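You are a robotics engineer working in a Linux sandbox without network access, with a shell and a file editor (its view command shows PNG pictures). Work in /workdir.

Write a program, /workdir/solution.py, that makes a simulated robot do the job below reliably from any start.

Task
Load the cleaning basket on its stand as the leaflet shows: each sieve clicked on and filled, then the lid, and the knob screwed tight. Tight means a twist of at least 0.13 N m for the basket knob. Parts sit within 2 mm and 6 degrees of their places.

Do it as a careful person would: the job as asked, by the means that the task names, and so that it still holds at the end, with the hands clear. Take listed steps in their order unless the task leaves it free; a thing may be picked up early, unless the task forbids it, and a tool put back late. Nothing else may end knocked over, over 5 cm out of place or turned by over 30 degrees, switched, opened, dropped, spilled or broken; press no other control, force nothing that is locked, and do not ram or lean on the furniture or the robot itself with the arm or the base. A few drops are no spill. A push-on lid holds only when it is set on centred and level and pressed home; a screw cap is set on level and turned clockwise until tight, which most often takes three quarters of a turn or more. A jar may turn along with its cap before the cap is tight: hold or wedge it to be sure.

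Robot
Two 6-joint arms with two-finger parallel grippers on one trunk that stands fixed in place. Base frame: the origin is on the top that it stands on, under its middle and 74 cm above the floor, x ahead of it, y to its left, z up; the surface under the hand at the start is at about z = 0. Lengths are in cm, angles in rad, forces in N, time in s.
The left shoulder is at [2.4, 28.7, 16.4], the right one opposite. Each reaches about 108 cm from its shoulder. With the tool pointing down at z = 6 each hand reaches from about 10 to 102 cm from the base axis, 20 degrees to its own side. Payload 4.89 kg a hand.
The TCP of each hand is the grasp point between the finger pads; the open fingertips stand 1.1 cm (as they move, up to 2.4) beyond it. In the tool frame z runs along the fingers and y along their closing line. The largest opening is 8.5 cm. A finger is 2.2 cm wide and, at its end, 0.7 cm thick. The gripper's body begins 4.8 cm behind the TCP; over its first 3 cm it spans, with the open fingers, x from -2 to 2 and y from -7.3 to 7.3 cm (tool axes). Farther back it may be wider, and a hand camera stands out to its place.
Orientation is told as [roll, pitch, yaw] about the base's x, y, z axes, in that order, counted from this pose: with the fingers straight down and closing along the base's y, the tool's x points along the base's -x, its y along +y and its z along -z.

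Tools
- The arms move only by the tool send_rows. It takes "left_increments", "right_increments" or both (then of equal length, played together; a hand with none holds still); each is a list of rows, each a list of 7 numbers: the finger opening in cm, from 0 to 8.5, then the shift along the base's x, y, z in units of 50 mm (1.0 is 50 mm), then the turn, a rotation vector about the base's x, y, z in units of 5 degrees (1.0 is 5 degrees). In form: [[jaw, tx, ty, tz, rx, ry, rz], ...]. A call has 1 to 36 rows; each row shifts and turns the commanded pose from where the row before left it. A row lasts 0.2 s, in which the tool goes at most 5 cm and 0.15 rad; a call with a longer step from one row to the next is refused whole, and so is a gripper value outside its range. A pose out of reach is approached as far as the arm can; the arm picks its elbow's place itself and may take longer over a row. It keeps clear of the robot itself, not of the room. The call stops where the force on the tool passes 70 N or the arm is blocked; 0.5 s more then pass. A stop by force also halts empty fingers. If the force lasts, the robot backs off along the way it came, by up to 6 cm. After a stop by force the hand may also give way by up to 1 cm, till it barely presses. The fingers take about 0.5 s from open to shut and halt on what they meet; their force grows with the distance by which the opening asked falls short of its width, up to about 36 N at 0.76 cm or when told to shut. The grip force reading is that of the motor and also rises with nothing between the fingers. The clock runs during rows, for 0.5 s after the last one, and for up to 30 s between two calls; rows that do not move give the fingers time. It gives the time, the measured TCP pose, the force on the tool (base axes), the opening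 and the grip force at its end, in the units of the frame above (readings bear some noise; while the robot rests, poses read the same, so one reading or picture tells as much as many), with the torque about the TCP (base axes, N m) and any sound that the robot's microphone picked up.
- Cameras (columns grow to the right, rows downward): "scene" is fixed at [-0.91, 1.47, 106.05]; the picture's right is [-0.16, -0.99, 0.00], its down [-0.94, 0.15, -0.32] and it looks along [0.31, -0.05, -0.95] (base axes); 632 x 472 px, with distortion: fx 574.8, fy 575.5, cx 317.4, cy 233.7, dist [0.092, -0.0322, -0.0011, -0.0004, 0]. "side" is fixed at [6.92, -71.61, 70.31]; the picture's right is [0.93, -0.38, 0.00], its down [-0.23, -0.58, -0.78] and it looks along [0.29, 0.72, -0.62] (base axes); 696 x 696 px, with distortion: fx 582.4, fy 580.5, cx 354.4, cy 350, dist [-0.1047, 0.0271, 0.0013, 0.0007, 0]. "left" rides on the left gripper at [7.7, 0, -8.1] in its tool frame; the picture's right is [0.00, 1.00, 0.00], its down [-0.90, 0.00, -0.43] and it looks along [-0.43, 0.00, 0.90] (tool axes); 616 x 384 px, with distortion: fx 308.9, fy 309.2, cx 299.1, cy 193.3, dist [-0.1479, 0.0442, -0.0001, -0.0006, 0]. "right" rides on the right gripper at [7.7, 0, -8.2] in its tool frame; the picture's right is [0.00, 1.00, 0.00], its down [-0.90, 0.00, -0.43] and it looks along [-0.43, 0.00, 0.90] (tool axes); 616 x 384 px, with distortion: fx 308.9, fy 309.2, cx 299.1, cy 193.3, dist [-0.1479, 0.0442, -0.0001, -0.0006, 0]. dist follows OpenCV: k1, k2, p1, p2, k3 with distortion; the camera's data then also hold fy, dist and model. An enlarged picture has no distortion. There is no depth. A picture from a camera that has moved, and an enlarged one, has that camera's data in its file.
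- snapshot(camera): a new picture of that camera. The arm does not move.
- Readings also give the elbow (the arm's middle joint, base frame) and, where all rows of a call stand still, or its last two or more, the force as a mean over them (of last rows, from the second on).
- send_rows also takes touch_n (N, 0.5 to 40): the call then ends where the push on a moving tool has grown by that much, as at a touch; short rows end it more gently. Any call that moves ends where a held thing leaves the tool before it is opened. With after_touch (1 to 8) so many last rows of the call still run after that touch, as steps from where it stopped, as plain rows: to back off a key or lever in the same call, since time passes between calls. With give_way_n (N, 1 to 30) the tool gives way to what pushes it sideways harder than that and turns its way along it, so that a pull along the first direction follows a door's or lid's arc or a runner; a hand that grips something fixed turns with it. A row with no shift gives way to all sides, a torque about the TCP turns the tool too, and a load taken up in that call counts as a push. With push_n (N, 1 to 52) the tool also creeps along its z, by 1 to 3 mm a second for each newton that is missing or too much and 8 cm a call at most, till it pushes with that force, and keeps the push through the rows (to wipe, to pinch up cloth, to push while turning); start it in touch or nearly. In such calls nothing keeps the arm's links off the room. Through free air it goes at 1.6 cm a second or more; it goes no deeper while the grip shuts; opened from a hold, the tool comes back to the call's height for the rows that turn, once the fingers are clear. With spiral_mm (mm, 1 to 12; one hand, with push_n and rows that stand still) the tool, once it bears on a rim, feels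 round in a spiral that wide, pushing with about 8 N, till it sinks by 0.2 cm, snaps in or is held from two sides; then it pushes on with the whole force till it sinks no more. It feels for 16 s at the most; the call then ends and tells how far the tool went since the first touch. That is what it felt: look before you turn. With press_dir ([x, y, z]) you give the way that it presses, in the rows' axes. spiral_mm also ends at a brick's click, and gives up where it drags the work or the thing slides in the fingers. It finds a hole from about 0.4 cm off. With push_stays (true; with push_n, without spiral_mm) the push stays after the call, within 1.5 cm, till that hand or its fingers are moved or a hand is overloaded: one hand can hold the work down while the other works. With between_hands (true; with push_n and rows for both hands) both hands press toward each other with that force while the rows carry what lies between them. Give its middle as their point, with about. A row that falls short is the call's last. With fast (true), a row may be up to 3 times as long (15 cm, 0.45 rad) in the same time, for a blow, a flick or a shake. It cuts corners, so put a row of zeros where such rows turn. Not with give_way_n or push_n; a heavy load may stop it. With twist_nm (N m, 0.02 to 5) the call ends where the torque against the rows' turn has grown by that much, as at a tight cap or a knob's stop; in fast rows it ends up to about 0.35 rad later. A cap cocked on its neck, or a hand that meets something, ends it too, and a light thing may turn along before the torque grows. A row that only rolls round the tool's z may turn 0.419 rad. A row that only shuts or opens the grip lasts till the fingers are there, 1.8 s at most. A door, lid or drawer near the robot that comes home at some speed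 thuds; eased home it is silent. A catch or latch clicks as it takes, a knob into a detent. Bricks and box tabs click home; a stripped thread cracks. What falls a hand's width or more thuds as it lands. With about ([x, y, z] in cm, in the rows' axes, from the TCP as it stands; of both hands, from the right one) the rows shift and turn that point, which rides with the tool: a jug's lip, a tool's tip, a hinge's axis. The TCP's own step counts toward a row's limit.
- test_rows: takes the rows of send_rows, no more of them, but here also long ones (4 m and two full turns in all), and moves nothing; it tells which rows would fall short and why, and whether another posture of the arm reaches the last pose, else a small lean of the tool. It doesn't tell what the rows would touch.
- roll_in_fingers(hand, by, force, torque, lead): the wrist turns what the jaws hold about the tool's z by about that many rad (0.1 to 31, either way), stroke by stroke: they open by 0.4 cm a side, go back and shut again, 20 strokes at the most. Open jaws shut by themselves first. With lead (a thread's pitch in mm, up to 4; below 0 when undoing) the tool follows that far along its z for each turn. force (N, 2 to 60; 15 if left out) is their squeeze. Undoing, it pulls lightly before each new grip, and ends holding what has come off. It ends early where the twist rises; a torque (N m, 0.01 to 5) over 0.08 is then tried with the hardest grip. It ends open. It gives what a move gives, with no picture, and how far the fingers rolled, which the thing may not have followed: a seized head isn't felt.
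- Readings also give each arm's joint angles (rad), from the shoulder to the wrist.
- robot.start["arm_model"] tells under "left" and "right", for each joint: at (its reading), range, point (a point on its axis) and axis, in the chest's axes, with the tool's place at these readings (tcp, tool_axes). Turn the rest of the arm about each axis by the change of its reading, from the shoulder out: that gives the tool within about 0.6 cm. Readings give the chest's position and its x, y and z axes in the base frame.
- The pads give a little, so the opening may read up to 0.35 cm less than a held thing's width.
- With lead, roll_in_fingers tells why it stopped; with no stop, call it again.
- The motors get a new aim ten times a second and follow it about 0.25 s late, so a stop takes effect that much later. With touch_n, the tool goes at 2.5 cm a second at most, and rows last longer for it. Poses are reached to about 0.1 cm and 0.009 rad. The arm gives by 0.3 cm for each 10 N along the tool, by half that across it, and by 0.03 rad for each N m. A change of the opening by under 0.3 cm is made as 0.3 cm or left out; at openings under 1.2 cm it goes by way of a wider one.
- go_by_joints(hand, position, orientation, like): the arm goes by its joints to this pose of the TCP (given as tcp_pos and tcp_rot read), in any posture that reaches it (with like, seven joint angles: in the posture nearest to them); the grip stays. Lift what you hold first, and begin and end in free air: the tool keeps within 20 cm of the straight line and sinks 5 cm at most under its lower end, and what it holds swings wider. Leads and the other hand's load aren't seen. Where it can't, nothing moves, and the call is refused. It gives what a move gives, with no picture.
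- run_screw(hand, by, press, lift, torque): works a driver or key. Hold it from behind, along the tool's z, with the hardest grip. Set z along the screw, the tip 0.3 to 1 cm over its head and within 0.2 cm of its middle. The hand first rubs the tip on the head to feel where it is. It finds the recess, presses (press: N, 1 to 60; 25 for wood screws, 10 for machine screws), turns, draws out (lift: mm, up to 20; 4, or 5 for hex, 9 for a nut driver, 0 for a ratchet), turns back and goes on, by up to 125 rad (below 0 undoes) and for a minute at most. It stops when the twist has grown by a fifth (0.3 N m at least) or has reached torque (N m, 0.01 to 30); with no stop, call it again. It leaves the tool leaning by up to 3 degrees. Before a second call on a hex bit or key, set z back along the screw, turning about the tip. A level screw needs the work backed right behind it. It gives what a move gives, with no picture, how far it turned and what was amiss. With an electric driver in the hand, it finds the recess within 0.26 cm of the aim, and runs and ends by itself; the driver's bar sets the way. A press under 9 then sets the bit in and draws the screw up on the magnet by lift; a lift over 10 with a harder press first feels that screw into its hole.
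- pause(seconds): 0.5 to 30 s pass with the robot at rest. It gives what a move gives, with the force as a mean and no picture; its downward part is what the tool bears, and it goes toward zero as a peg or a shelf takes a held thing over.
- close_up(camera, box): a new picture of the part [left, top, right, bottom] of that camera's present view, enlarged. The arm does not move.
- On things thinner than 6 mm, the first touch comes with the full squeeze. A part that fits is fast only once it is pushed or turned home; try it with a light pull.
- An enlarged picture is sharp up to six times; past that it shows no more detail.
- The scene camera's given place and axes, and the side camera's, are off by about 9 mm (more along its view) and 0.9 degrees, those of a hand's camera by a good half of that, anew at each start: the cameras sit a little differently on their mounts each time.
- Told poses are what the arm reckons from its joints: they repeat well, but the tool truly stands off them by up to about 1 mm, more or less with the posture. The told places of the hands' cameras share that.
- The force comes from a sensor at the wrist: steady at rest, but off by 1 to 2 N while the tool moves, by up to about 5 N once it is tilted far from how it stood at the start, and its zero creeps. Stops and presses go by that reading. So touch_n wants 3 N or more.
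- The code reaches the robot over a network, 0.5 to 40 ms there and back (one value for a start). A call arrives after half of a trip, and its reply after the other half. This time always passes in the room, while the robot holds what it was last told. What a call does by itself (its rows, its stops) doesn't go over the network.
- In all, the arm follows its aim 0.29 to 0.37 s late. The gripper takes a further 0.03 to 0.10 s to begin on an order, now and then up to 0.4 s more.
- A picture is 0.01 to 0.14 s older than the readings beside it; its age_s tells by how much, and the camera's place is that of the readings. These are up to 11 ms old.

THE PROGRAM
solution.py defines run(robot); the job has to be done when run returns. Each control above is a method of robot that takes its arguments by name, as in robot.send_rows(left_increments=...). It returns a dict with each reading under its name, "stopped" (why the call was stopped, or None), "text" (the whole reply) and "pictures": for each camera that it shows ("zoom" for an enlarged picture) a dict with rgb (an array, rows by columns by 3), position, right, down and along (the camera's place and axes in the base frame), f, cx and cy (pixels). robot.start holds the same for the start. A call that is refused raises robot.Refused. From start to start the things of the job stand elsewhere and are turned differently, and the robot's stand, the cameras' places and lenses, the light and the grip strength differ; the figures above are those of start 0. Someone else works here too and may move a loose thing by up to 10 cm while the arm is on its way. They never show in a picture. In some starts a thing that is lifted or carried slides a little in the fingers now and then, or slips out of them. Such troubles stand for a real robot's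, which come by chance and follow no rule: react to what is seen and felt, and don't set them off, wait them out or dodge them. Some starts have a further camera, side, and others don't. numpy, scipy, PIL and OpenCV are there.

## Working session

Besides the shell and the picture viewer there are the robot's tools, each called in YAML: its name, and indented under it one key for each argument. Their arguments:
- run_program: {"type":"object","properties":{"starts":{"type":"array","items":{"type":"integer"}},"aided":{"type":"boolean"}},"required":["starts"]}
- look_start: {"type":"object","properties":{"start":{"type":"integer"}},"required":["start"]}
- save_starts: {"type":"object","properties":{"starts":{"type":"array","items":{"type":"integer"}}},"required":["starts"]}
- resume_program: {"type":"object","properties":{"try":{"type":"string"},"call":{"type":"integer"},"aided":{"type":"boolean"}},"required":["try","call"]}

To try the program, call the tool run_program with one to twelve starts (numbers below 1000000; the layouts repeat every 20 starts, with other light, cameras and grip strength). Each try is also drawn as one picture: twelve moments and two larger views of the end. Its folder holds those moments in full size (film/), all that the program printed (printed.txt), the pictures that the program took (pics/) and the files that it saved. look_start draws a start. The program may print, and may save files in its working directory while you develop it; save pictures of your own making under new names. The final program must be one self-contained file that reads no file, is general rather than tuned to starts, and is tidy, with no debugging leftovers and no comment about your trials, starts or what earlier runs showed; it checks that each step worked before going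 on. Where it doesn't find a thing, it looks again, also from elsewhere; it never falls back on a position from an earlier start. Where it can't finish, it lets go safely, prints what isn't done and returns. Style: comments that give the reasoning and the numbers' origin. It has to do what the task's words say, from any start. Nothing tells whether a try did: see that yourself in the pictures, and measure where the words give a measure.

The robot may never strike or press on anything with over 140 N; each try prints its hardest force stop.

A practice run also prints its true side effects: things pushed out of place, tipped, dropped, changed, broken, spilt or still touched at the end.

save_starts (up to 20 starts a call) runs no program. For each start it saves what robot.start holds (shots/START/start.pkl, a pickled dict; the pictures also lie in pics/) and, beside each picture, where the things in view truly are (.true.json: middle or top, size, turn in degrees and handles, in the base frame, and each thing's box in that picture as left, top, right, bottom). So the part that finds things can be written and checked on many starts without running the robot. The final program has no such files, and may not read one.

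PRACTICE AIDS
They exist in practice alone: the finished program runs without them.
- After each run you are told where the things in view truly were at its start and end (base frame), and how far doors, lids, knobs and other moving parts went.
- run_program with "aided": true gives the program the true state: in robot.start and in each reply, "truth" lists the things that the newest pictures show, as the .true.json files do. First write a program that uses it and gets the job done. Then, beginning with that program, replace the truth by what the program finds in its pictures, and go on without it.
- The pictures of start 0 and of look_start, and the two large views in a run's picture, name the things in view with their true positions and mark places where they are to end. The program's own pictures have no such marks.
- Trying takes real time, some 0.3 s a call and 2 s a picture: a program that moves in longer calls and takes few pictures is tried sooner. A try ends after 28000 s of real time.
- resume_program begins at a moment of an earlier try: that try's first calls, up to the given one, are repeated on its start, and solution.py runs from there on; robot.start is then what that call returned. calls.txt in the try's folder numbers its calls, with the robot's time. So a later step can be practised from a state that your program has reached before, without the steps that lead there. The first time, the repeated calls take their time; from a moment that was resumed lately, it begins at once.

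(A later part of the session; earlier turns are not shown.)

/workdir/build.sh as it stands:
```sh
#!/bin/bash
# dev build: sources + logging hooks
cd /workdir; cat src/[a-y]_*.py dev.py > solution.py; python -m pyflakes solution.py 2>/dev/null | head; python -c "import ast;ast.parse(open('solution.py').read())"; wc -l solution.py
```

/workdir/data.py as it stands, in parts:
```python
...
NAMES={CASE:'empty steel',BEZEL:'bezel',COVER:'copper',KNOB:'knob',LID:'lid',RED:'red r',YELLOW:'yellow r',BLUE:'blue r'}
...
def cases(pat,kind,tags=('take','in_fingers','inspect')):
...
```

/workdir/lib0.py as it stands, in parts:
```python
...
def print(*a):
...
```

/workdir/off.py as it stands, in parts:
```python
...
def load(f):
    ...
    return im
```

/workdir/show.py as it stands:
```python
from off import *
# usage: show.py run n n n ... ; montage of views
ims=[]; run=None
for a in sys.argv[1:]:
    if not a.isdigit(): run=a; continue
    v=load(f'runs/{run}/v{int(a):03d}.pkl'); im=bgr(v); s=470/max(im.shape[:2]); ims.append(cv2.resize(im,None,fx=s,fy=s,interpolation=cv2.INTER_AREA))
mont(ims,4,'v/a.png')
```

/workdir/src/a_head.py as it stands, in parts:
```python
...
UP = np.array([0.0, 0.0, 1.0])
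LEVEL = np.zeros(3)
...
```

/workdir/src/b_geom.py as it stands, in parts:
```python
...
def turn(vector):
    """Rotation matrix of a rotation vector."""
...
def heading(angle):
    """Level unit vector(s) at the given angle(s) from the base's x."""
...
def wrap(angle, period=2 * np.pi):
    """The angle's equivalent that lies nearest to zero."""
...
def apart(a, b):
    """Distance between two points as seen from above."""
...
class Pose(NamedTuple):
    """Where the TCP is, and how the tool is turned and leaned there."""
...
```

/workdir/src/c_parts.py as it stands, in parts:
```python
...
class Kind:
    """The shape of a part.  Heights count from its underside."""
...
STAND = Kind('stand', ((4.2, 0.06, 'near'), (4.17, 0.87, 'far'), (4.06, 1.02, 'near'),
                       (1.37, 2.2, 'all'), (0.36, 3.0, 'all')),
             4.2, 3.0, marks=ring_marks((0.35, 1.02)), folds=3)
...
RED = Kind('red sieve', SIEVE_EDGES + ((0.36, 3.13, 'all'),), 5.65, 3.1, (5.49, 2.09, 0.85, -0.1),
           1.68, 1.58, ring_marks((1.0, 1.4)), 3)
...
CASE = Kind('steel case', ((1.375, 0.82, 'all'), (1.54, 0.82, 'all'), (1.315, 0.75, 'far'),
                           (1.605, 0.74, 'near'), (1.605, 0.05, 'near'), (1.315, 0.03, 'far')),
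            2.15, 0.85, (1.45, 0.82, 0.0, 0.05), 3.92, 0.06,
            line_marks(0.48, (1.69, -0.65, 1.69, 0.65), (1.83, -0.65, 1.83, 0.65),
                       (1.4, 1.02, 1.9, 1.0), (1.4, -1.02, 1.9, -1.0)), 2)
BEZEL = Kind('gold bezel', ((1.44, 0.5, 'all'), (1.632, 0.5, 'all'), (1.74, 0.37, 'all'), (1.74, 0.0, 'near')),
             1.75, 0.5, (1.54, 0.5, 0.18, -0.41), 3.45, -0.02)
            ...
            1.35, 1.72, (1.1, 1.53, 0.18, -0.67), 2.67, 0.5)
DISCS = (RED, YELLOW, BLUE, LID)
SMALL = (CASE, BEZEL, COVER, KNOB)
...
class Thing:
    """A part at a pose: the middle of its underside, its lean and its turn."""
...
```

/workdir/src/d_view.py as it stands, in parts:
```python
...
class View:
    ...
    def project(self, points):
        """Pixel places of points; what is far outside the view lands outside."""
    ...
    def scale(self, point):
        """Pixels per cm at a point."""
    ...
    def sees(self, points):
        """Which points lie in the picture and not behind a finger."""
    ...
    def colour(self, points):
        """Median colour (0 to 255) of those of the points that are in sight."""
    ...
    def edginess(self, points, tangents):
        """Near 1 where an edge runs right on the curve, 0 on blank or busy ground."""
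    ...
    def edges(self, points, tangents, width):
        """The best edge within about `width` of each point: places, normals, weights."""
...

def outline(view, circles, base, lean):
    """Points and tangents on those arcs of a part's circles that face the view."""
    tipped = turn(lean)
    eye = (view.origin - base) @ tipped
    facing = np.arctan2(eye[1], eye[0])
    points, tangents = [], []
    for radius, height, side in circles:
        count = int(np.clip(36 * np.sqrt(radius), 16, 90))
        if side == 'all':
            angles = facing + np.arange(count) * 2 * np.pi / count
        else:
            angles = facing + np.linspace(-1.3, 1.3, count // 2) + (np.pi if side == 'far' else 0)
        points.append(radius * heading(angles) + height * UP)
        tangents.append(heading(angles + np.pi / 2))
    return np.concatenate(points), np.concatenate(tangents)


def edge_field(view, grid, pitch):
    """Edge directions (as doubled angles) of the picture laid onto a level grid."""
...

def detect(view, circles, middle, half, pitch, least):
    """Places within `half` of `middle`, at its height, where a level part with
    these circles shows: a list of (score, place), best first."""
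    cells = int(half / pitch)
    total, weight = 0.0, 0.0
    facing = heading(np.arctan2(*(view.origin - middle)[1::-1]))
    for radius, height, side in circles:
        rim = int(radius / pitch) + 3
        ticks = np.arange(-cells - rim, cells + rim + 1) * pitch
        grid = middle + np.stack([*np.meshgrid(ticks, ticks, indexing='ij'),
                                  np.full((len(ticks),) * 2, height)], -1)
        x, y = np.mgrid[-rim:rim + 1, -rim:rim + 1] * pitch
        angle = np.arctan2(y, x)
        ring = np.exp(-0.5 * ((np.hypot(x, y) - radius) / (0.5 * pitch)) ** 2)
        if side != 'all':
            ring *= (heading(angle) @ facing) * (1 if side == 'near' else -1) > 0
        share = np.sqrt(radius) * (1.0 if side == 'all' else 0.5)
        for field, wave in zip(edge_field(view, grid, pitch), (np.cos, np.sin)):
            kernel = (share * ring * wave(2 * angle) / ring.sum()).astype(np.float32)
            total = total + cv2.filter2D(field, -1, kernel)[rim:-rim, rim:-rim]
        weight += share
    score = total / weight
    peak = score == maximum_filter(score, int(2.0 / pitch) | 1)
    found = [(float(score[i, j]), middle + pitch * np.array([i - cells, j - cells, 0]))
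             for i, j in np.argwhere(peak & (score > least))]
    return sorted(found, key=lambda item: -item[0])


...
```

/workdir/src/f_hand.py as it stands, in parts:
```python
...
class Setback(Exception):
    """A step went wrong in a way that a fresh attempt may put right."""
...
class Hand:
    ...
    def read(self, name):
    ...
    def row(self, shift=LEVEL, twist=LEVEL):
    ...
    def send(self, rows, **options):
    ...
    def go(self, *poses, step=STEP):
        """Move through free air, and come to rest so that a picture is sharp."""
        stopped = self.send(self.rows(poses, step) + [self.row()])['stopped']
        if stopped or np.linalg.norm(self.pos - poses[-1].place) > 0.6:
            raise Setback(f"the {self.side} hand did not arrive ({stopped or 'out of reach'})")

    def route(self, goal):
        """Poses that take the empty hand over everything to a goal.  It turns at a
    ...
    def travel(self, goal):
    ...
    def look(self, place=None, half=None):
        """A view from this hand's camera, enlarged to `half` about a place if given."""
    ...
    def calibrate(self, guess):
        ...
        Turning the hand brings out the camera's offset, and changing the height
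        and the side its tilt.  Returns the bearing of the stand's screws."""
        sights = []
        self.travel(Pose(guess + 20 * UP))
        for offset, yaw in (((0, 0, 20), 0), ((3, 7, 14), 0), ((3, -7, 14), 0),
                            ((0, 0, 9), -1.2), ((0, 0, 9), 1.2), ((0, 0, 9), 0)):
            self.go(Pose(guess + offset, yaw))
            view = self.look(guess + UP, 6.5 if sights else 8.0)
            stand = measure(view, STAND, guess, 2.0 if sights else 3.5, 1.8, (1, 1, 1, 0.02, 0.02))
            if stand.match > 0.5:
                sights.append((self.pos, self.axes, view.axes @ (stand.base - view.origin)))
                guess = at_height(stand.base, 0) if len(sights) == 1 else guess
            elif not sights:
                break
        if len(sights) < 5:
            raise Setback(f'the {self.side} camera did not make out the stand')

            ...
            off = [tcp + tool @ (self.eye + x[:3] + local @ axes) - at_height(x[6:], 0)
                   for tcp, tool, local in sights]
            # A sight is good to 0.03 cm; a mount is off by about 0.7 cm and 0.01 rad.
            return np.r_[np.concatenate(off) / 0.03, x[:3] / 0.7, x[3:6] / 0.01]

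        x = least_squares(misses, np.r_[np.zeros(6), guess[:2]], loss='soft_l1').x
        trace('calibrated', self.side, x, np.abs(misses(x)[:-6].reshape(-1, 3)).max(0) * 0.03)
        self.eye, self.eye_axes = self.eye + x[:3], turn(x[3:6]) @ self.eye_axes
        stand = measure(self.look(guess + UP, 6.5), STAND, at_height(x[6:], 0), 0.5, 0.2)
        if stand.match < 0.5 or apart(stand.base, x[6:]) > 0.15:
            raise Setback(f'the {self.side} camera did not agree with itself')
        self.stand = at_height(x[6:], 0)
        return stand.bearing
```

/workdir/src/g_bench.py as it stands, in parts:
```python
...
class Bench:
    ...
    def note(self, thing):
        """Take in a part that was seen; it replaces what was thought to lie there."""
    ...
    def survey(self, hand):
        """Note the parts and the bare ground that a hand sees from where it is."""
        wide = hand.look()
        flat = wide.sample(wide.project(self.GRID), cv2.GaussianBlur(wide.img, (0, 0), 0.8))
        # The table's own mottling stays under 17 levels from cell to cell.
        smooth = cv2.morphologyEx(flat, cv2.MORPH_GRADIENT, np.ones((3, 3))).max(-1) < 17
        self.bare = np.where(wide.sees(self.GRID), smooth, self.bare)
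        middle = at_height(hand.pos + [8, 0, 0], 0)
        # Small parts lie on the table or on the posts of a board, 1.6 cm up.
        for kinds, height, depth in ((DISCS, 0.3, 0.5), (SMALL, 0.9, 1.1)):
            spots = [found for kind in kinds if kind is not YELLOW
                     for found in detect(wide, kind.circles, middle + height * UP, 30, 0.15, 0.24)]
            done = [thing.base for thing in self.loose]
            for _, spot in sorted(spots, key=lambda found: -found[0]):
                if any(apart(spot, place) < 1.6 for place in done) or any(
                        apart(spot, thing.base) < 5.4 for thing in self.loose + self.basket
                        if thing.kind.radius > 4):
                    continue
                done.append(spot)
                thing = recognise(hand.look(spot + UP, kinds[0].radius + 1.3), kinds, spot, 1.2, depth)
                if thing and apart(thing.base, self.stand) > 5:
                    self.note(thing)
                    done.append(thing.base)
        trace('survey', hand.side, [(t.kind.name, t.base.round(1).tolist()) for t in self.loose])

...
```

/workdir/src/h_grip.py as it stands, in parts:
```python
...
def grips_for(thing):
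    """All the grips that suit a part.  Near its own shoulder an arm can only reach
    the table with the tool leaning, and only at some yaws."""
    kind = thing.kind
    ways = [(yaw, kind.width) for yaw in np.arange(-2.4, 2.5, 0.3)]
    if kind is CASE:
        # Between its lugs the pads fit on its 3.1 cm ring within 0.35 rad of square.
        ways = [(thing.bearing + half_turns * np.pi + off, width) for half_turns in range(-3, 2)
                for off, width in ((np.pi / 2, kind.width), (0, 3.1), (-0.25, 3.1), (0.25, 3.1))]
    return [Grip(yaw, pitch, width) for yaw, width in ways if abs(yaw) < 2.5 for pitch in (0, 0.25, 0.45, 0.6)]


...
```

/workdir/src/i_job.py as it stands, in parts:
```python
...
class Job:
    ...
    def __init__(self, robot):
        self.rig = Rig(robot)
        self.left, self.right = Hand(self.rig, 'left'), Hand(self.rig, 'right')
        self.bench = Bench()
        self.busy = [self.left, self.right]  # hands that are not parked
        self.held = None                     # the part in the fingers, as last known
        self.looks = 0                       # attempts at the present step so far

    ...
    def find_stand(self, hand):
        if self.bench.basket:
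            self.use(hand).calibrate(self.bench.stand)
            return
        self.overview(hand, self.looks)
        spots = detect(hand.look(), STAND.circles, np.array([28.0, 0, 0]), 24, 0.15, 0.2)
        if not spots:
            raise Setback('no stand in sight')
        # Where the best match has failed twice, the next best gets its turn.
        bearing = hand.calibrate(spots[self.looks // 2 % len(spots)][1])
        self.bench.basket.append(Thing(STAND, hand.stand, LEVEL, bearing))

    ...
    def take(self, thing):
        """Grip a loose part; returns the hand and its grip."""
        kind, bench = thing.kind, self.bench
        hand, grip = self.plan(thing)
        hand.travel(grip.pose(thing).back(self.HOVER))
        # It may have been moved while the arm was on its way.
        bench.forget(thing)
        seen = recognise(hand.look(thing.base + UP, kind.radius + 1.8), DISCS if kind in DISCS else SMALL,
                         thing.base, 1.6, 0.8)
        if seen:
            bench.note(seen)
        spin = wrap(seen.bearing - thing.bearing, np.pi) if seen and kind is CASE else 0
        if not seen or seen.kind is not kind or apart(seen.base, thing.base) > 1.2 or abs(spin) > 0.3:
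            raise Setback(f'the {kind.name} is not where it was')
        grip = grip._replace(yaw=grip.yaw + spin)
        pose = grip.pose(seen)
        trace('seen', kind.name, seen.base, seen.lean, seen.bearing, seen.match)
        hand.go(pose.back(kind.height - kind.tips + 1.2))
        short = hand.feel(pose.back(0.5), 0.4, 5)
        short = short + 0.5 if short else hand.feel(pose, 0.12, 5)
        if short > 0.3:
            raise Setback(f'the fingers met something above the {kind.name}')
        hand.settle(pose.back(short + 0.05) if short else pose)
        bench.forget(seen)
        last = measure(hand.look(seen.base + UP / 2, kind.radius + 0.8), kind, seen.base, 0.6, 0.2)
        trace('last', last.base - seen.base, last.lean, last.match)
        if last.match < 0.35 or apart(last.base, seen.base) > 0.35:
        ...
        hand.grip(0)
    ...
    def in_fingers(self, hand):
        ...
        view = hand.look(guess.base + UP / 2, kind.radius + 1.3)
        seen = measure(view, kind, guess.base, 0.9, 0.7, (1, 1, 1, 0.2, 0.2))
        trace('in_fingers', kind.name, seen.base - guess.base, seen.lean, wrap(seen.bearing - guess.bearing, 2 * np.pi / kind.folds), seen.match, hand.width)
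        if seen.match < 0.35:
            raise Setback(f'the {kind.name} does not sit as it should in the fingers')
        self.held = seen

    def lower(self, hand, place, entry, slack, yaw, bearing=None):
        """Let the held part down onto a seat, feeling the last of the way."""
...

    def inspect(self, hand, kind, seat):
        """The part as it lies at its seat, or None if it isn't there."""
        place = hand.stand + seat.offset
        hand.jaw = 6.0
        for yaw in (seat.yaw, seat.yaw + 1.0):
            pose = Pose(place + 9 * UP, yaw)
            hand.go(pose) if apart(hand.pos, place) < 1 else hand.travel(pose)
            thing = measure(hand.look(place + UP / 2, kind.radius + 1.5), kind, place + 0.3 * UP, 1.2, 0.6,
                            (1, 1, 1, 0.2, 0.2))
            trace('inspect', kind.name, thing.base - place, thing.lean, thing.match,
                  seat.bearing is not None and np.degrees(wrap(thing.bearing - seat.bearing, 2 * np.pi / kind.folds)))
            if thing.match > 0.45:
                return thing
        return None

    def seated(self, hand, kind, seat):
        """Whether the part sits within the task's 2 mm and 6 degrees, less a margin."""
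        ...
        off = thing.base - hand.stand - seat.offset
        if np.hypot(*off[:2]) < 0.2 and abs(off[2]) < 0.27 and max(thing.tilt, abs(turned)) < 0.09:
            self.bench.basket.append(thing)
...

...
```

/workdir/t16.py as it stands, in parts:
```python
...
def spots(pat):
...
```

```bash
cd /workdir && grep -h "lowered" runs/018_*/log.txt | awk '{print $3,$4,$6,$7,$8,$9,$10}' | sort | tr '\n' ';' | cut -c1-2600; echo; grep -n -B4 -A8 "lowered.*sieve short 0.[45]" runs/018_*/log.txt | cut -c1-260 | head -40
```

```text
basket knob 0.010 [ 0.3 0. -0.1];basket knob 0.041 [ 0. -0.5 1.;blue sieve -0.100 [-0.1 1.1 4.2] ;blue sieve -0.100 [0.4 1.1 3.9] ;blue sieve 0.129 [ 0.3 -0.2 0.2];blue sieve 0.134 [-0.5 0.1 1.5] ;copper cover -0.100 [-0.9 -0.5 4.8] ;copper cover 0.197 [1.2 1.1 1.5] ;copper cover 0.214 [ 0.6 -0.8 1.1];copper cover 0.297 [ 0.5 -0.4 0.6];copper cover 0.321 [0.9 0.7 1.9] ;copper cover 0.322 [-0.1 0.5 0.9] ;copper cover 0.333 [ 0. -0.1 0.6];copper cover 0.346 [0.4 0.8 1.2] ;copper cover 0.361 [ 0.3 -0.8 1.4];copper cover 0.406 [-0.3 0.5 1. ];copper cover 0.429 [0.2 0.2 0.6] ;copper cover 0.450 [0.3 0.2 0.2] ;gold bezel -0.100 [-0.3 -0.1 2.6] ;gold bezel -0.100 [-0.3 -0.2 2.7] ;gold bezel -0.100 [-0.4 -0.1 5.6] ;gold bezel -0.100 [-0.7 -1.4 4.8] ;gold bezel -0.100 [-0.8 -1.2 4.8] ;gold bezel -0.100 [0.8 1.1 3.9] ;gold bezel 0.011 [-0.3 0. 0.6] ;gold bezel 0.084 [ 0.3 -0.3 1.4];gold bezel 0.091 [ 0.5 -0.1 1.;gold bezel 0.106 [0.2 0.1 0.9] ;gold bezel 0.162 [-0.4 -0.4 0.1] ;gold bezel 0.185 [0.8 0.9 1.9] ;gold bezel 0.246 [-0.1 0. 0.3] ;red sieve 0.096 [ 0.1 -0.7 1.7];red sieve 0.111 [ 0.1 -0.2 1.1];red sieve 0.147 [ 0.5 -0.4 0.5];red sieve 0.147 [-0.5 0.5 0.7] ;steel case -0.100 [ 0.3 -0.4 4.2];steel case -0.100 [ 0.5 -0.8 0.5];steel case -0.100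 [ 1.1 -0.3 0.9];steel case -0.100 [-0.1 0.1 2.4] ;steel case -0.100 [-0.3 -1. 5.9] ;steel case -0.100 [-0.8 -1.4 5.7] ;steel case -0.100 [0. 0.7 4.1] ;steel case -0.100 [0.8 0. 1.5] ;steel case -0.100 [1.9 1.7 1.2] ;steel case -0.100 [2. 3.3 1.5] ;steel case -0.100 [2.9 4.3 2.4] ;steel case 0.041 [-0.1 0.4 0.1] ;steel case 0.046 [0.3 0. 1.4] ;steel case 0.069 [-0.1 -0.1 0.6] ;steel case 0.201 [-0.7 -0.7 0.5] ;yellow sieve -0.100 [ 1.9 -0.3 2.7];yellow sieve -0.100 [-0.7 -0.1 3.1] ;yellow sieve -0.100 [-1.4 0.7 4.3] ;yellow sieve -0.100 [0.5 0.2 3.6] ;yellow sieve 0.145 [0.1 0. 1.4] ;yellow sieve 0.507 [-0.5 -0.1 0.4] ;

runs/018_start3/log.txt-387- 408.3    . l 1  [25.59, -5.03, 9.78] [-0.003, -0.004, -0.45] F [0.3, 0.0, -0.1] Tz 0.020 w 1.670 36.600 
runs/018_start3/log.txt-388- 409.1    . l 1  [25.45, -5.0, 9.76] [-0.003, -0.004, -0.452] F [0.3, -0.3, -0.2] Tz 0.000 w 1.670 36.600 
runs/018_start3/log.txt-389- 410.0    . l 1  [25.57, -5.01, 9.81] [-0.003, -0.004, -0.45] F [0.4, -0.1, -0.5] Tz 0.000 w 1.670 36.800 
runs/018_start3/log.txt-390- 412.1    . l 12 {'touch_n': 6} [25.55, -5.02, 9.12] [-0.002, -0.002, -0.452] F [-0.5, -0.1, 0.4] Tz 0.020 w 1.670 36.600 ["stopped in row 8 (left hand): the force on the tool changed by as much as was asked; the commanded pose now 
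runs/018_start3/log.txt:391: 412.1 lowered yellow sieve short 0.507 [-0.5 -0.1  0.4]
runs/018_start3/log.txt-392- 413.2    . l 2  [25.55, -5.0, 10.28] [0.0, 0.004, -0.45] F [0.0, -0.1, -1.0] Tz 0.010 w 1.670 36.800 
runs/018_start3/log.txt-393- 413.2    view 97 in_fingers
runs/018_start3/log.txt-394- 413.2 in_fingers yellow sieve [0.019 0.02  0.057] [-0.001  0.006  0.   ] 0.001 0.714 1.670
runs/018_start3/log.txt-395- 415.3    . l 3 {'touch_n': 5} [25.53, -5.03, 9.73] [-0.004, -0.005, -0.45] F [0.3, -0.6, -0.1] Tz 0.010 w 1.670 36.900 
runs/018_start3/log.txt-396- 418.3    . l 12 {'touch_n': 6} [25.49, -5.03, 8.75] [0.009, 0.0, -0.452] F [0.1, 0.0, 1.4] Tz 0.010 w 1.670 36.600 ["stopped in row 12 (left hand): the force on the tool changed by as much as was asked; the commanded pose now lies 
runs/018_start3/log.txt-397- 418.3 lowered yellow sieve short 0.145 [0.1 0.  1.4]
runs/018_start3/log.txt-398- 419.5    . l 2  [25.49, -5.03, 8.75] [0.009, 0.0, -0.452] F [0.2, -0.3, 0.8] Tz 0.010 w 2.160 0.100 
runs/018_start3/log.txt-399- 420.8    . l 3  [25.49, -5.05, 14.72] [0.007, -0.001, -0.452] F [0.2, -0.2, -0.1] Tz 0.000 w 2.160 0.200 
```

```bash
cd /workdir && grep -h "in_fingers [a-z]" runs/018_*/log.txt | cut -c19-140 | sort
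```

```text
blue sieve [ 0.006  0.041 -0.095] [-0.012 -0.01   0.   ] 0.001 0.639 1.670
blue sieve [-0.072 -0.029 -0.063] [-0.     0.001  0.   ] 0.001 0.651 1.680
blue sieve [-0.086  0.028 -0.099] [ 0.01  -0.009  0.   ] 0.001 0.621 1.680
blue sieve [-0.1   -0.026 -0.002] [-0.001  0.011  0.   ] -0.007 0.626 1.680
copper cover [ 0.004  0.055 -0.053] [ 0.009 -0.005  0.   ] -0.054 0.798 3.070
copper cover [ 0.005  0.094 -0.053] [ 0.023 -0.012  0.   ] -0.050 0.762 3.040
copper cover [ 0.015 -0.16  -0.138] [-0.013  0.006  0.   ] 0.995 0.601 3.050
copper cover [ 0.035 -0.025 -0.029] [-0.004 -0.012  0.   ] -0.052 0.761 3.000
copper cover [ 0.043 -0.022 -0.022] [ 0.022 -0.001  0.   ] -0.039 0.788 3.040
copper cover [ 0.051  0.068 -0.057] [-0.006 -0.019  0.   ] -1.096 0.796 3.050
copper cover [ 0.059 -0.119 -0.076] [-0.001 -0.028  0.   ] 1.597 0.768 3.080
copper cover [ 0.073 -0.173 -0.215] [-0.028  0.004  0.   ] 0.995 0.664 3.040
copper cover [ 0.172 -0.12  -0.156] [-0.017  0.002  0.   ] 0.993 0.629 3.070
copper cover [-0.007  0.078 -0.063] [ 0.003 -0.022  0.   ] -1.091 0.803 3.040
copper cover [-0.009  0.085 -0.067] [ 0.016 -0.003  0.   ] -1.104 0.823 3.070
copper cover [0.032 0.03  0.046] [ 0.001 -0.013  0.   ] 1.002 0.755 3.040
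gold bezel [ 0.015 -0.023 -0.054] [-0.01  -0.005  0.   ] 1.012 0.731 3.480
gold bezel [ 0.035  0.04  -0.105] [-0.009 -0.001  0.   ] 1.023 0.720 3.450
gold bezel [ 0.076  0.029 -0.012] [-0.005 -0.002  0.   ] 1.015 0.728 3.400
gold bezel [-0.001  0.052  0.116] [ 0.008 -0.003  0.   ] -0.173 0.743 3.410
gold bezel [-0.009  0.006  0.037] [ 0.007 -0.008  0.   ] -0.042 0.783 3.400
gold bezel [-0.023  0.007  0.073] [ 0.007 -0.01   0.   ] -1.087 0.722 3.480
gold bezel [-0.025  0.062 -0.014] [0.001 0.004 0.   ] -1.082 0.692 3.400
gold bezel [-0.072  0.001  0.055] [-0.006  0.009  0.   ] 0.706 0.700 3.480
gold bezel [-0.075  0.102 -0.054] [ 0.019 -0.01   0.   ] -1.089 0.643 3.400
gold bezel [-0.129  0.075  0.102] [-0.005 -0.     0.   ] -0.032 0.769 3.480
gold bezel [0.    0.05  0.062] [ 0.001 -0.004  0.   ] -0.026 0.667 3.410
gold bezel [0.087 0.03  0.08 ] [-0.003 -0.017  0.   ] -0.042 0.624 3.400
red sieve [ 0.02  -0.039 -0.04 ] [-0.012 -0.006  0.   ] 0.000 0.704 1.670
red sieve [-0.012  0.015 -0.064] [-0.003 -0.006  0.   ] 0.000 0.711 1.680
red sieve [-0.048  0.122  0.036] [0.004 0.004 0.   ] 0.000 0.707 1.640
red sieve [-0.104 -0.011 -0.056] [-0.003  0.003  0.   ] -0.008 0.661 1.680
steel case [ 0.01   0.043 -0.073] [-0.009  0.002  0.   ] 0.044 0.601 3.920
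steel case [ 0.042  0.01  -0.034] [-0.009 -0.008  0.   ] -0.044 0.615 3.910
steel case [ 0.067  0.101 -0.214] [-0.024  0.022  0.   ] 0.000 0.512 3.920
steel case [ 0.077  0.196 -0.381] [-0.018  0.026  0.   ] 0.079 0.545 3.930
steel case [ 0.102  0.073 -0.287] [-0.044 -0.004  0.   ] 0.061 0.553 3.920
steel case [ 0.134 -0.067 -0.128] [0.022 0.008 0.   ] -0.061 0.535 3.930
steel case [ 0.145 -0.098  0.04 ] [0.004 0.009 0.   ] 0.017 0.664 3.920
steel case [-0.03  -0.027 -0.116] [0.    0.006 0.   ] 0.017 0.601 3.920
steel case [-0.032 -0.052  0.043] [0.003 0.01  0.   ] 0.035 0.656 3.910
steel case [-0.057  0.015  0.008] [-0.01   0.006  0.   ] 0.044 0.592 3.910
steel case [-0.062  0.052 -0.018] [0.006 0.014 0.   ] -0.026 0.626 3.920
steel case [-0.063  0.044 -0.036] [ 0.005 -0.001  0.   ] 0.052 0.545 3.930
yellow sieve [-0.009 -0.045  0.071] [-0.006  0.009  0.   ] 0.001 0.743 1.680
yellow sieve [-0.026 -0.009 -0.109] [-0.006 -0.001  0.   ] -0.008 0.673 1.670
yellow sieve [-0.046 -0.09  -0.108] [-0.007 -0.008  0.   ] 0.001 0.754 1.680
yellow sieve [0.019 0.02  0.057] [-0.001  0.006  0.   ] 0.001 0.714 1.670
yellow sieve [0.033 0.075 0.029] [ 0.008 -0.01   0.   ] 0.010 0.725 1.680
```

```bash
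cd /workdir && rm -rf src_old && cp -r src src_old && python - <<'E'
import re
s=open('src/d_view.py').read()
a=s.index('def detect(')
s=s[:a]+'''def circle_score(view, circle, middle, cells, pitch):
    """How well a level circle fits the picture at each place of a square grid."""
    radius, height, side = circle
    rim = int(radius / pitch) + 3
    ticks = np.arange(-cells - rim, cells + rim + 1) * pitch
    grid = middle + np.stack([*np.meshgrid(ticks, ticks, indexing='ij'),
                              np.full((len(ticks),) * 2, height)], -1)
    x, y = np.mgrid[-rim:rim + 1, -rim:rim + 1] * pitch
    angle = np.arctan2(y, x)
    ring = np.exp(-0.5 * ((np.hypot(x, y) - radius) / (0.5 * pitch)) ** 2)
    if side != 'all':
        ring *= (heading(angle) @ (view.origin - middle)) * (1 if side == 'near' else -1) > 0
    return sum(cv2.filter2D(slopes, -1, (ring * wave(2 * angle) / ring.sum()).astype(np.float32))
               for slopes, wave in zip(edge_field(view, grid, pitch), (np.cos, np.sin)))[rim:-rim, rim:-rim]


def detect(views, circles, middle, half, pitch, least):
    """Places within `half` of `middle`, at its height, where a level part with
    these circles shows: a list of (score, place), best first."""
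    cells = int(half / pitch)
    shares = [np.sqrt(radius) * (1.0 if side == 'all' else 0.5) for radius, _, side in circles]
    score = sum(share * circle_score(view, circle, middle, cells, pitch)
                for circle, share in zip(circles, shares) for view in views) / sum(shares) / len(views)
    peak = score == maximum_filter(score, int(2.0 / pitch) | 1)
    found = [(float(score[i, j]), middle + pitch * np.array([i - cells, j - cells, 0]))
             for i, j in np.argwhere(peak & (score > least))]
    return sorted(found, key=lambda item: -item[0])


def fit(views, circles, base, slack, widths, lean=LEVEL):
    """Draw a part's circles onto the edges that lie within each of the widths in turn.

    `slack` tells how far x, y, z and the two leans may be from the guess.
    Returns the middle of the part's base, its lean and how well it matches."""
    guess = np.r_[base, lean[0], lean[1]]
    pose = guess.copy()

    def placed(pose, points):
        return points @ turn([pose[3], pose[4], 0]).T + pose[:3]

    def misses(pose):
        offs = [(((view.project(placed(pose, points)) - pixels) * normal).sum(1) / view.scale(base), weight)
                for view, points, _, pixels, normal, weight in drawn]
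        # In units of 0.1 cm for one point, as neighbouring points err alike.
        return np.concatenate([weight * off / np.sqrt(1 + np.abs(off) / (0.4 * width)) / 0.1
                               for off, weight in offs] + [(pose - guess) / slack])

    for width in widths:
        drawn = []
        for view in views:
            points, tangents = outline(view, circles, pose[:3], [*pose[3:], 0])
            tangents = tangents @ turn([*pose[3:], 0]).T
            drawn.append((view, points, tangents, *view.edges(placed(pose, points), tangents, width)))
        pose = least_squares(misses, pose, x_scale=slack, max_nfev=15).x
    match = np.mean([view.edginess(placed(pose, points)[None], tangents[None]).sum()
                     / max(view.sees(placed(pose, points)).sum(), len(points) / 2)
                     for view, points, tangents, *_ in drawn])
    return pose[:3], np.array([pose[3], pose[4], 0]), float(match)
'''
s=s.replace('''def outline(view, circles, base, lean):
    """Points and tangents on those arcs of a part's circles that face the view."""
    tipped = turn(lean)
    eye = (view.origin - base) @ tipped''','''def outline(view, circles, base, lean):
    """Points and tangents on those arcs of a part's circles that face the view."""
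    eye = (view.origin - base) @ turn(lean)''')
open('src/d_view.py','w').write(s)

open('src/e_find.py','w').write('''

def bearing_of(views, kind, base, lean):
    """How a part is turned about its axis."""
    angles = np.radians(np.arange(0, 360, 0.5))
    spins = turn(lean) @ turn(angles[:, None] * UP)
    points, tangents = (np.einsum('aij,nj->ani', spins, part) for part in kind.marks)
    points = points + base
    shown = sum(view.edginess(points, tangents) for view in views).sum(1).reshape(kind.folds, -1).sum(0)
    seen = sum(1 * view.sees(points) for view in views).sum(1).reshape(kind.folds, -1).sum(0)
    return float(angles[gaussian_filter1d(shown / np.maximum(seen, points.shape[1]), 2, mode='wrap').argmax()])


def measure(views, kind, near, half, depth, tilt=0.05):
    """The pose of a part that shows within `half` of a place, and within `depth`
    of its height.  Its size in a picture tells how far off it is."""
    sight = near + kind.height / 2 * UP - np.mean([view.origin for view in views], 0)
    # A small part has edges only 0.07 cm apart, which takes the finest grid.
    pitch = max(0.07 if kind.radius > 3 else 0.05 if half > 1 else 0.025, half / 60)
    # From one height to the next its outline grows by under half a cell.
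    steps = int(np.ceil(depth / (min(0.013, 0.26 * pitch) * abs(sight[2]))))
    places = [found for rise in np.linspace(-depth, depth, 2 * steps + 1)
              for found in detect(views, kind.circles, near + sight * rise / sight[2], half, pitch, 0.05)[:1]]
    places.sort(key=lambda found: -found[0])
    widths = min(pitch, 0.05) * np.array([1.2, 1.0, 0.7, 0.7])
    fits = [fit(views, kind.circles, place, (1, 1, max(depth, 0.02), tilt, tilt), widths) for _, place in places[:3]]
    base, lean, match = max(fits, key=lambda found: found[2], default=(near, LEVEL, 0.0))
    return Thing(kind, base, lean, bearing_of(views, kind, base, lean) if kind.marks else 0.0, match)


def off_colour(view, thing):
    """How far a part's colour is from that of its kind; brightness doesn't count."""
    radius, height, *tint = thing.kind.tint
    ring = (radius * heading(np.arange(40) * np.pi / 20) + height * UP) @ turn(thing.lean).T
    red, green, blue = np.log(view.colour(thing.base + ring) + 3)
    return float(np.hypot(red - green - tint[0], blue - green - tint[1]))


def recognise(view, kinds, near, half, depth):
    """The part, of one of these kinds, that shows near a place, or None."""
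    things = [measure([view], kind, near, half, depth) for kind in kinds]
    best = max(things, key=lambda thing: thing.match - 0.25 * off_colour(view, thing))
    trace('      recognise', near, [(t.kind.name[:6], round(t.match, 2), round(off_colour(view, t), 2)) for t in things], best.base)
    if best.match < 0.45 or off_colour(view, best) > 0.55:
        return None
    if best.kind in (CASE, BEZEL):
        # An empty post of the board looks much like a ring.
        sight = best.base - view.origin
        shoulder = best.base + sight * (POST_HEIGHT - best.base[2]) / sight[2]
        if max(measure([view], post, shoulder, 1.1, 0.3).match for post in POSTS) > best.match:
            return None
    return best
''')
s=open('src/c_parts.py').read()
s=s.replace('''DISCS = (RED''','''# The small parts wait on the posts of a wooden board, each round a spigot.
POST_HEIGHT = 1.6
POSTS = [Kind('post', ((size, 0.23, 'all'), (size + 0.07, 0, 'near'), (size + 0.32, 0, 'all'),
                       (size + 0.35, -0.75, 'near')), size + 0.35, 0.23) for size in (1.14, 1.26)]
DISCS = (RED''')
open('src/c_parts.py','w').write(s)
E
cat > t18.py <<'E'
from t16 import *
import collections
def trace(*a): pass
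import off; off.trace=trace
C=collections.Counter(); t0=time.time()
for f,tag,near,sc,base in spots('018_start[02]'):
    if len(sc)!=4 or not sc[0][0].startswith('steel') or max(s[1] for s in sc)<.44: continue
    v=load(f); r=recognise(v,SMALL,near,1.2,1.1)
    T=[t for t in v.truth if 'centre' in t and apart(t['centre'],base)<.6 and any(NAMES[k] in t['name'] for k in SMALL)]
    key=(T[0]['name'] if T else None, r and r.kind.name); C[key]+=1
    if (key[0] is None)!=(key[1] is None): print(f,key,r and (r.base,r.match))
print(C,time.time()-t0)
E
python t18.py; cat > t12.py <<'E'
from data import *
import collections
rng=np.random.default_rng(1)
for kind in [globals()[a] for a in sys.argv[2:]]:
    G=collections.defaultdict(list)
    for v in cases(sys.argv[1],kind):
        if len(G[v.what])>=14 or v.what=='inspect': continue
        t=v.true; g=t.base+rng.uniform(-.15,.15,3)*[1,1,0]
        a=measure([v],kind,g+rng.uniform(-.2,.2)*UP,.9,.6,.2)
        db=lambda m:np.degrees(wrap(m.bearing-t.bearing,2*np.pi/kind.folds)) if kind.marks else 0
        G[v.what].append([a.match,apart(a.base,t.base),a.base[2]-t.base[2],a.tilt,db(a)])
    for w,E in sorted(G.items()):
        E=np.array(E); np.set_printoptions(precision=2); print(kind.name,w,len(E),'min',E.min(0),'med',np.median(E,0),'max',E.max(0))
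E
python t12.py '018_*' CASE BEZEL COVER KNOB
```

```text
runs/018_start0/v074.pkl ('empty steel case', None) None
Counter({('gold bezel', 'gold bezel'): 15, ('copper case cover', 'copper cover'): 12, ('empty steel case', 'steel case'): 12, (None, None): 10, ('basket knob', 'basket knob'): 3, ('empty steel case', None): 1, ('empty steel case', 'copper cover'): 1, ('empty steel case', 'gold bezel'): 1}) 91.43000030517578
steel case hover_post 12 min [ 0.75  0.02 -0.11  0.01 -3.  ] med [ 0.8   0.05 -0.06  0.01  0.  ] max [0.86 0.14 0.   0.02 3.5 ]
steel case hover_table 3 min [ 0.7   0.06 -0.11  0.01 -0.5 ] med [ 0.84  0.09 -0.07  0.01  2.5 ] max [ 0.84  0.11 -0.03  0.01  2.5 ]
steel case in_fingers 12 min [ 0.59  0.01 -0.11  0.01 -3.  ] med [ 0.65  0.06 -0.04  0.01  0.5 ] max [0.7  0.08 0.03 0.03 3.5 ]Traceback (most recent call last):
  File "/workdir/t12.py", line 13, in <module>
    E=np.array(E); np.set_printoptions(precision=2); print(kind.name,w,len(E),'min',E.min(0),'med',np.median(E,0),'max',E.max(0))
                                                                                    ~~~~~^^^
    return umr_minimum(a, axis, None, out, keepdims, initial, where)
ValueError: zero-size array to reduction operation minimum which has no identity
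```

```bash
cd /workdir && sed -i 's/    for w,E in sorted(G.items()):/    for w,E in sorted(G.items()):\n        if not E: continue/' t12.py && python t12.py '018_*' CASE BEZEL COVER KNOB; grep -n -A2 -B2 "view 74 " runs/018_start0/log.txt | cut -c1-250; python show.py 018_start0 74 75 76 77
```

```text
steel case hover_post 12 min [ 0.75  0.02 -0.11  0.01 -3.  ] med [ 0.8   0.05 -0.06  0.01  0.  ] max [0.86 0.14 0.   0.02 3.5 ]
steel case hover_table 3 min [ 0.7   0.06 -0.11  0.01 -0.5 ] med [ 0.84  0.09 -0.07  0.01  2.5 ] max [ 0.84  0.11 -0.03  0.01  2.5 ]
steel case in_fingers 12 min [ 0.59  0.01 -0.11  0.01 -3.  ] med [ 0.65  0.06 -0.04  0.01  0.5 ] max [0.7  0.08 0.03 0.03 3.5 ]
steel case last_post 12 min [ 0.75  0.02 -0.06  0.   -0.5 ] med [ 0.77  0.06 -0.03  0.    0.  ] max [0.82 0.12 0.03 0.01 0.5 ]
steel case last_table 3 min [ 0.81  0.04 -0.06  0.01 -0.5 ] med [ 0.83  0.07 -0.03  0.01 -0.5 ] max [ 0.84  0.11 -0.03  0.01  0.  ]
gold bezel hover_post 12 min [ 0.77  0.   -0.09  0.    0.  ] med [ 0.81  0.06 -0.05  0.01  0.  ] max [ 0.85  0.1  -0.01  0.01  0.  ]
gold bezel hover_table 2 min [ 0.83  0.   -0.08  0.    0.  ] med [ 0.83  0.03 -0.07  0.    0.  ] max [ 0.84  0.05 -0.06  0.    0.  ]
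gold bezel in_fingers 12 min [ 0.63  0.02 -0.11  0.    0.  ] med [0.69 0.06 0.01 0.01 0.  ] max [0.73 0.09 0.06 0.02 0.  ]
gold bezel last_post 12 min [ 0.76  0.   -0.06  0.    0.  ] med [ 0.82  0.06 -0.03  0.    0.  ] max [0.85 0.12 0.03 0.01 0.  ]
gold bezel last_table 2 min [ 0.8   0.03 -0.04  0.01  0.  ] med [ 0.82  0.04 -0.04  0.01  0.  ] max [ 0.83  0.06 -0.04  0.01  0.  ]
copper cover hover_post 14 min [ 0.72  0.01 -0.09  0.    0.  ] med [ 0.89  0.07 -0.02  0.01  0.  ] max [0.92 0.13 0.01 0.03 0.  ]
copper cover in_fingers 12 min [ 0.73  0.02 -0.12  0.01  0.  ] med [ 0.76  0.08 -0.03  0.02  0.  ] max [0.79 0.14 0.   0.03 0.  ]
copper cover last_post 12 min [ 0.81  0.   -0.02  0.    0.  ] med [0.85 0.05 0.   0.   0.  ] max [0.87 0.12 0.04 0.01 0.  ]
basket knob hover_table 2 min [ 0.77  0.04 -0.03  0.    0.  ] med [ 0.79  0.04 -0.02  0.    0.  ] max [ 0.81  0.04 -0.01  0.    0.  ]
basket knob last_table 2 min [ 0.72  0.01 -0.03  0.01  0.  ] med [ 0.72  0.02 -0.01  0.01  0.  ] max [0.73 0.04 0.01 0.01 0.  ]
231- 232.8 plan right Grip(yaw=0.18325957145940475, pitch=0.45, width=3.92) [ 18.633 -27.348   1.492] gap 2.099
232- 237.9    . r 20  [21.48, -26.82, 9.31] [0.0, 0.447, 0.188] F [-0.8, -1.0, -0.4] Tz -0.040 w 4.880 0.100 
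233: 237.9    view 74 take
234- 237.9       recognise [ 18.633 -27.348   1.492] [('steel ', 0.84, 0.08), ('gold b', 0.73, 0.5), ('copper', 0.31, 0.3), ('basket', 0.5, 0.6)] [ 18.633 -27.314   1.538]
235- 237.9 seen steel case [ 18.633 -27.314   1.538] [0.001 0.009 0.   ] 1.728 0.838
```

View /workdir/v/a.png

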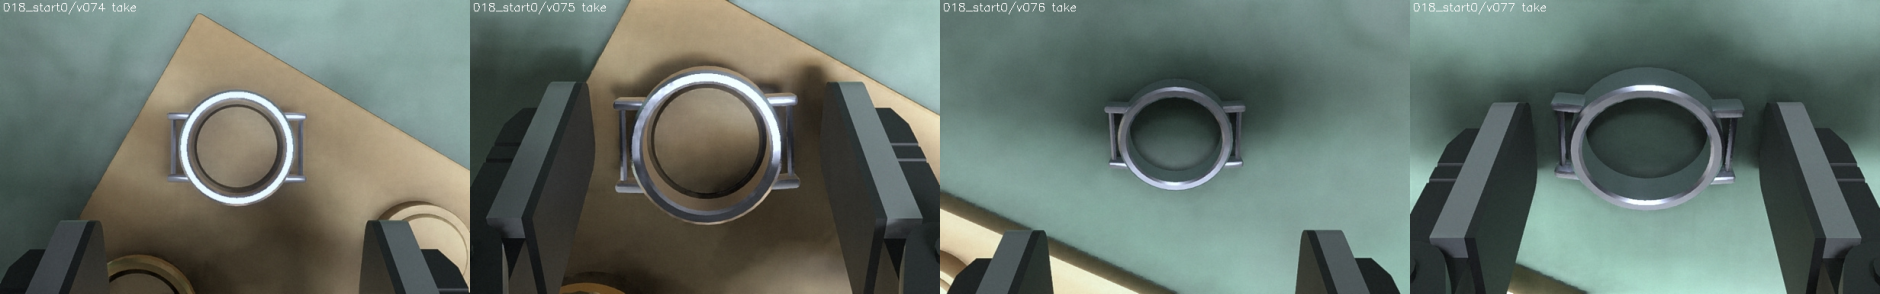

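```bash
cd /workdir && cat > t19.py <<'E'
from t16 import *
rows=[]
for f,tag,near,sc,base in spots('01[5-8]_*'):
    if len(sc)!=4 or not sc[0][0].startswith('steel'): continue
    k=max(range(4),key=lambda i:sc[i][1]-.25*sc[i][2]); kind=SMALL[k]
    if k>1 or sc[k][1]<.42: continue
    v=load(f)
    if not v.truth: continue
    ok=any('centre' in t and apart(t['centre'],base)<.6 and NAMES[kind] in t['name'] and abs(t['centre'][2]-base[2])<1.2 for t in v.truth)
    c=[np.log(v.colour(base+r*heading(np.arange(40)*np.pi/20)+h*UP)+3) for r,h in(kind.tint[:2],(.6,0.2))]
    d=c[0]-c[1]; rows.append((ok,k,np.linalg.norm(d),np.hypot(d[0]-d[1],d[2]-d[1]),sc[k][1],base[2]))
R=np.array(rows)
for ok in(0,1):
  for k in(0,1):
    s=R[(R[:,0]==ok)&(R[:,1]==k)]; s=s[np.argsort(s[:,3])]; print(ok,k,len(s)); print(s[:12,2:].T)
E
python t19.py
```

```text
0 0 21
[[0.013 0.12  0.078 0.138 1.085 0.126 0.637 0.449 1.286 1.155 1.168 1.05 ]
 [0.007 0.011 0.026 0.028 0.063 0.064 0.072 0.117 0.162 0.179 0.18  0.187]
 [0.7   0.55  0.72  0.51  0.55  0.7   0.46  0.52  0.63  0.65  0.63  0.46 ]
 [1.349 0.511 1.348 0.529 8.66  1.316 1.643 0.878 8.607 8.641 8.607 2.031]]
0 1 2
[[0.457 0.406]
 [0.031 0.034]
 [0.45  0.51 ]
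 [1.933 1.495]]
1 0 27
[[ 1.131  0.309  1.147  0.636  1.136  0.852  0.549  0.918  1.026  0.427  0.958  0.551]
 [ 0.186  0.188  0.213  0.214  0.233  0.246  0.256  0.258  0.268  0.274  0.276  0.281]
 [ 0.74   0.81   0.71   0.81   0.84   0.82   0.84   0.85   0.64   0.84   0.84   0.84 ]
 [-0.052  1.492 -0.052  1.492  1.538  1.087  1.083  1.826 -0.047  1.457  1.854  1.446]]
1 1 27
[[0.057 0.105 0.359 0.146 0.119 0.587 0.119 0.489 0.215 0.285 0.463 0.995]
 [0.044 0.084 0.088 0.11  0.116 0.124 0.124 0.13  0.134 0.139 0.142 0.15 ]
 [0.95  0.95  0.88  0.91  0.84  0.88  0.92  0.84  0.79  0.86  0.79  0.83 ]
 [1.658 1.692 1.588 1.615 1.562 1.596 1.854 1.619 1.517 1.538 1.498 1.558]]
```

```bash
cd /workdir && python - <<'E'
s=open('src/e_find.py').read()
a=s.index('def off_colour(')
s=s[:a]+'''def hue(view, thing, radius, height):
    """The colour on a circle about a thing's axis, less its brightness: log R/G, log B/G."""
    ring = (radius * heading(np.arange(40) * np.pi / 20) + height * UP) @ turn(thing.lean).T
    red, green, blue = np.log(view.colour(thing.base + ring) + 3)
    return np.array([red - green, blue - green])


def off_colour(view, thing):
    """How far a part's colour is from that of its kind."""
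    return float(np.linalg.norm(hue(view, thing, *thing.kind.tint[:2]) - thing.kind.tint[2:]))


def is_post(view, ring):
    """Whether what looks like a ring is an empty post of the board: of one colour
    throughout, and better matched by a post's edges."""
    if np.linalg.norm(hue(view, ring, *ring.kind.tint[:2]) - hue(view, ring, 0.6, 0.2)) > 0.15:
        return False
    sight = ring.base - view.origin
    shoulder = ring.base + sight * (POST_HEIGHT - ring.base[2]) / sight[2]
    return max(measure([view], post, shoulder, 1.1, 0.3).match for post in POSTS) > ring.match


def recognise(view, kinds, near, half, depth):
    """The part, of one of these kinds, that shows near a place, or None."""
    things = [measure([view], kind, near, half, depth) for kind in kinds]
    best = max(things, key=lambda thing: thing.match - 0.25 * off_colour(view, thing))
    trace('      recognise', near, [(t.kind.name[:6], round(t.match, 2), round(off_colour(view, t), 2)) for t in things], best.base)
    if best.match < 0.45 or off_colour(view, best) > 0.55 or best.kind in (CASE, BEZEL) and is_post(view, best):
        return None
    return best
'''
open('src/e_find.py','w').write(s)

s=open('src/f_hand.py').read()
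s=s.replace('''        stopped = self.send(self.rows(poses, step) + [self.row()])['stopped']
        if stopped or''','''        stopped = self.send(self.rows(poses, step) + [self.row()])['stopped']
        if not stopped and 0.3 < np.linalg.norm(self.pos - poses[-1].place) < 2.5:
            # Rows count from the commanded pose, which a push leaves deeper than the real one.
            stopped = self.send(self.rows(poses[-1:]) + [self.row()])['stopped']
        if stopped or''')
s=s.replace("measure(view, STAND, guess, 2.0 if sights else 3.5, 1.8, (1, 1, 1, 0.02, 0.02))","measure([view], STAND, guess, 2.0 if sights else 3.5, 1.8, 0.02)")
s=s.replace("measure(self.look(guess + UP, 6.5), STAND,","measure([self.look(guess + UP, 6.5)], STAND,")
open('src/f_hand.py','w').write(s)
s=open('src/g_bench.py').read()
s=s.replace("detect(wide,","detect([wide],")
open('src/g_bench.py','w').write(s)
s=open('src/h_grip.py').read()
s=s.replace("its 3.1 cm ring","its 3.2 cm ring").replace("(0, 3.1), (-0.25, 3.1), (0.25, 3.1)","(0, 3.2), (-0.25, 3.2), (0.25, 3.2)")
open('src/h_grip.py','w').write(s)

s=open('src/i_job.py').read()
s=s.replace("detect(hand.look(), STAND","detect([hand.look()], STAND")
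s=s.replace('''        seen = recognise(hand.look(thing.base + UP, kind.radius + 1.8), DISCS if kind in DISCS else SMALL,
                         thing.base, 1.6, 0.8)
''','''        view = hand.look(thing.base + UP, kind.radius + 1.8)
        seen = recognise(view, DISCS if kind in DISCS else SMALL, thing.base, 1.6, 0.8)
''')
s=s.replace('''        grip = grip._replace(yaw=grip.yaw + spin)
''','''        seen = measure([view], kind, seen.base, 0.3, 0.35, 0.2)
        bench.note(seen)
        grip = grip._replace(yaw=grip.yaw + spin)
''')
s=s.replace("last = measure(hand.look(seen.base + UP / 2, kind.radius + 0.8), kind,","last = measure([hand.look(seen.base + UP / 2, kind.radius + 0.8)], kind,")
s=s.replace("seen = measure(view, kind, guess.base, 0.9, 0.7, (1, 1, 1, 0.2, 0.2))","seen = measure([view], kind, guess.base, 0.9, 0.7, 0.2)")
s=s.replace('''            raise Setback(f'the {kind.name} does not sit as it should in the fingers')
''','''            raise Setback(f'the {kind.name} does not sit as it should in the fingers')
        if kind is CASE:
            seen.bearing = hand.pose.yaw + np.pi / 2  # the pads hold its lugs truer than a picture tells
''')
a=s.index("    def inspect("); b=s.index("    def seated(")
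s=s[:a]+'''    def inspect(self, hand, kind, seat):
        """The part as it lies at its seat, or None if it isn't there.  Looks from
        both sides tell its height as well as its place."""
        place, views = hand.stand + seat.offset, []
        hand.jaw = 8.5
        for side in (6, -6):
            pose = Pose(place + 9 * UP + side * heading(seat.yaw + np.pi / 2) - 2.5 * heading(seat.yaw + np.pi), seat.yaw)
            hand.go(pose) if apart(hand.pos, place) < 7 and not hand.pose.leaning else hand.travel(pose)
            views.append(hand.look(place + UP / 2, kind.radius + 1.5))
        thing = measure(views, kind, place + 0.2 * UP, 0.5, 0.4, 0.2)
        trace('inspect', kind.name, thing.base - place, thing.lean, thing.match, off_colour(views[0], thing),
              seat.bearing is not None and np.degrees(wrap(thing.bearing - seat.bearing, 2 * np.pi / kind.folds)))
        return thing if thing.match > 0.35 else None

'''+s[b:]
s=s.replace("max(thing.tilt, abs(turned)) < 0.09","thing.tilt < 0.09 and abs(turned) < 0.12")
s=s.replace("self.looks = 0                       # attempts","self.top_kind = None\n        self.looks = 0                       # attempts")
open('src/i_job.py','w').write(s)
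E
python t18.py; ./build.sh
```

```text
Counter({('gold bezel', 'gold bezel'): 15, ('empty steel case', 'steel case'): 13, ('copper case cover', 'copper cover'): 12, (None, None): 10, ('basket knob', 'basket knob'): 3, ('empty steel case', 'copper cover'): 1, ('empty steel case', 'gold bezel'): 1}) 82.98687076568604
1217 solution.py
```

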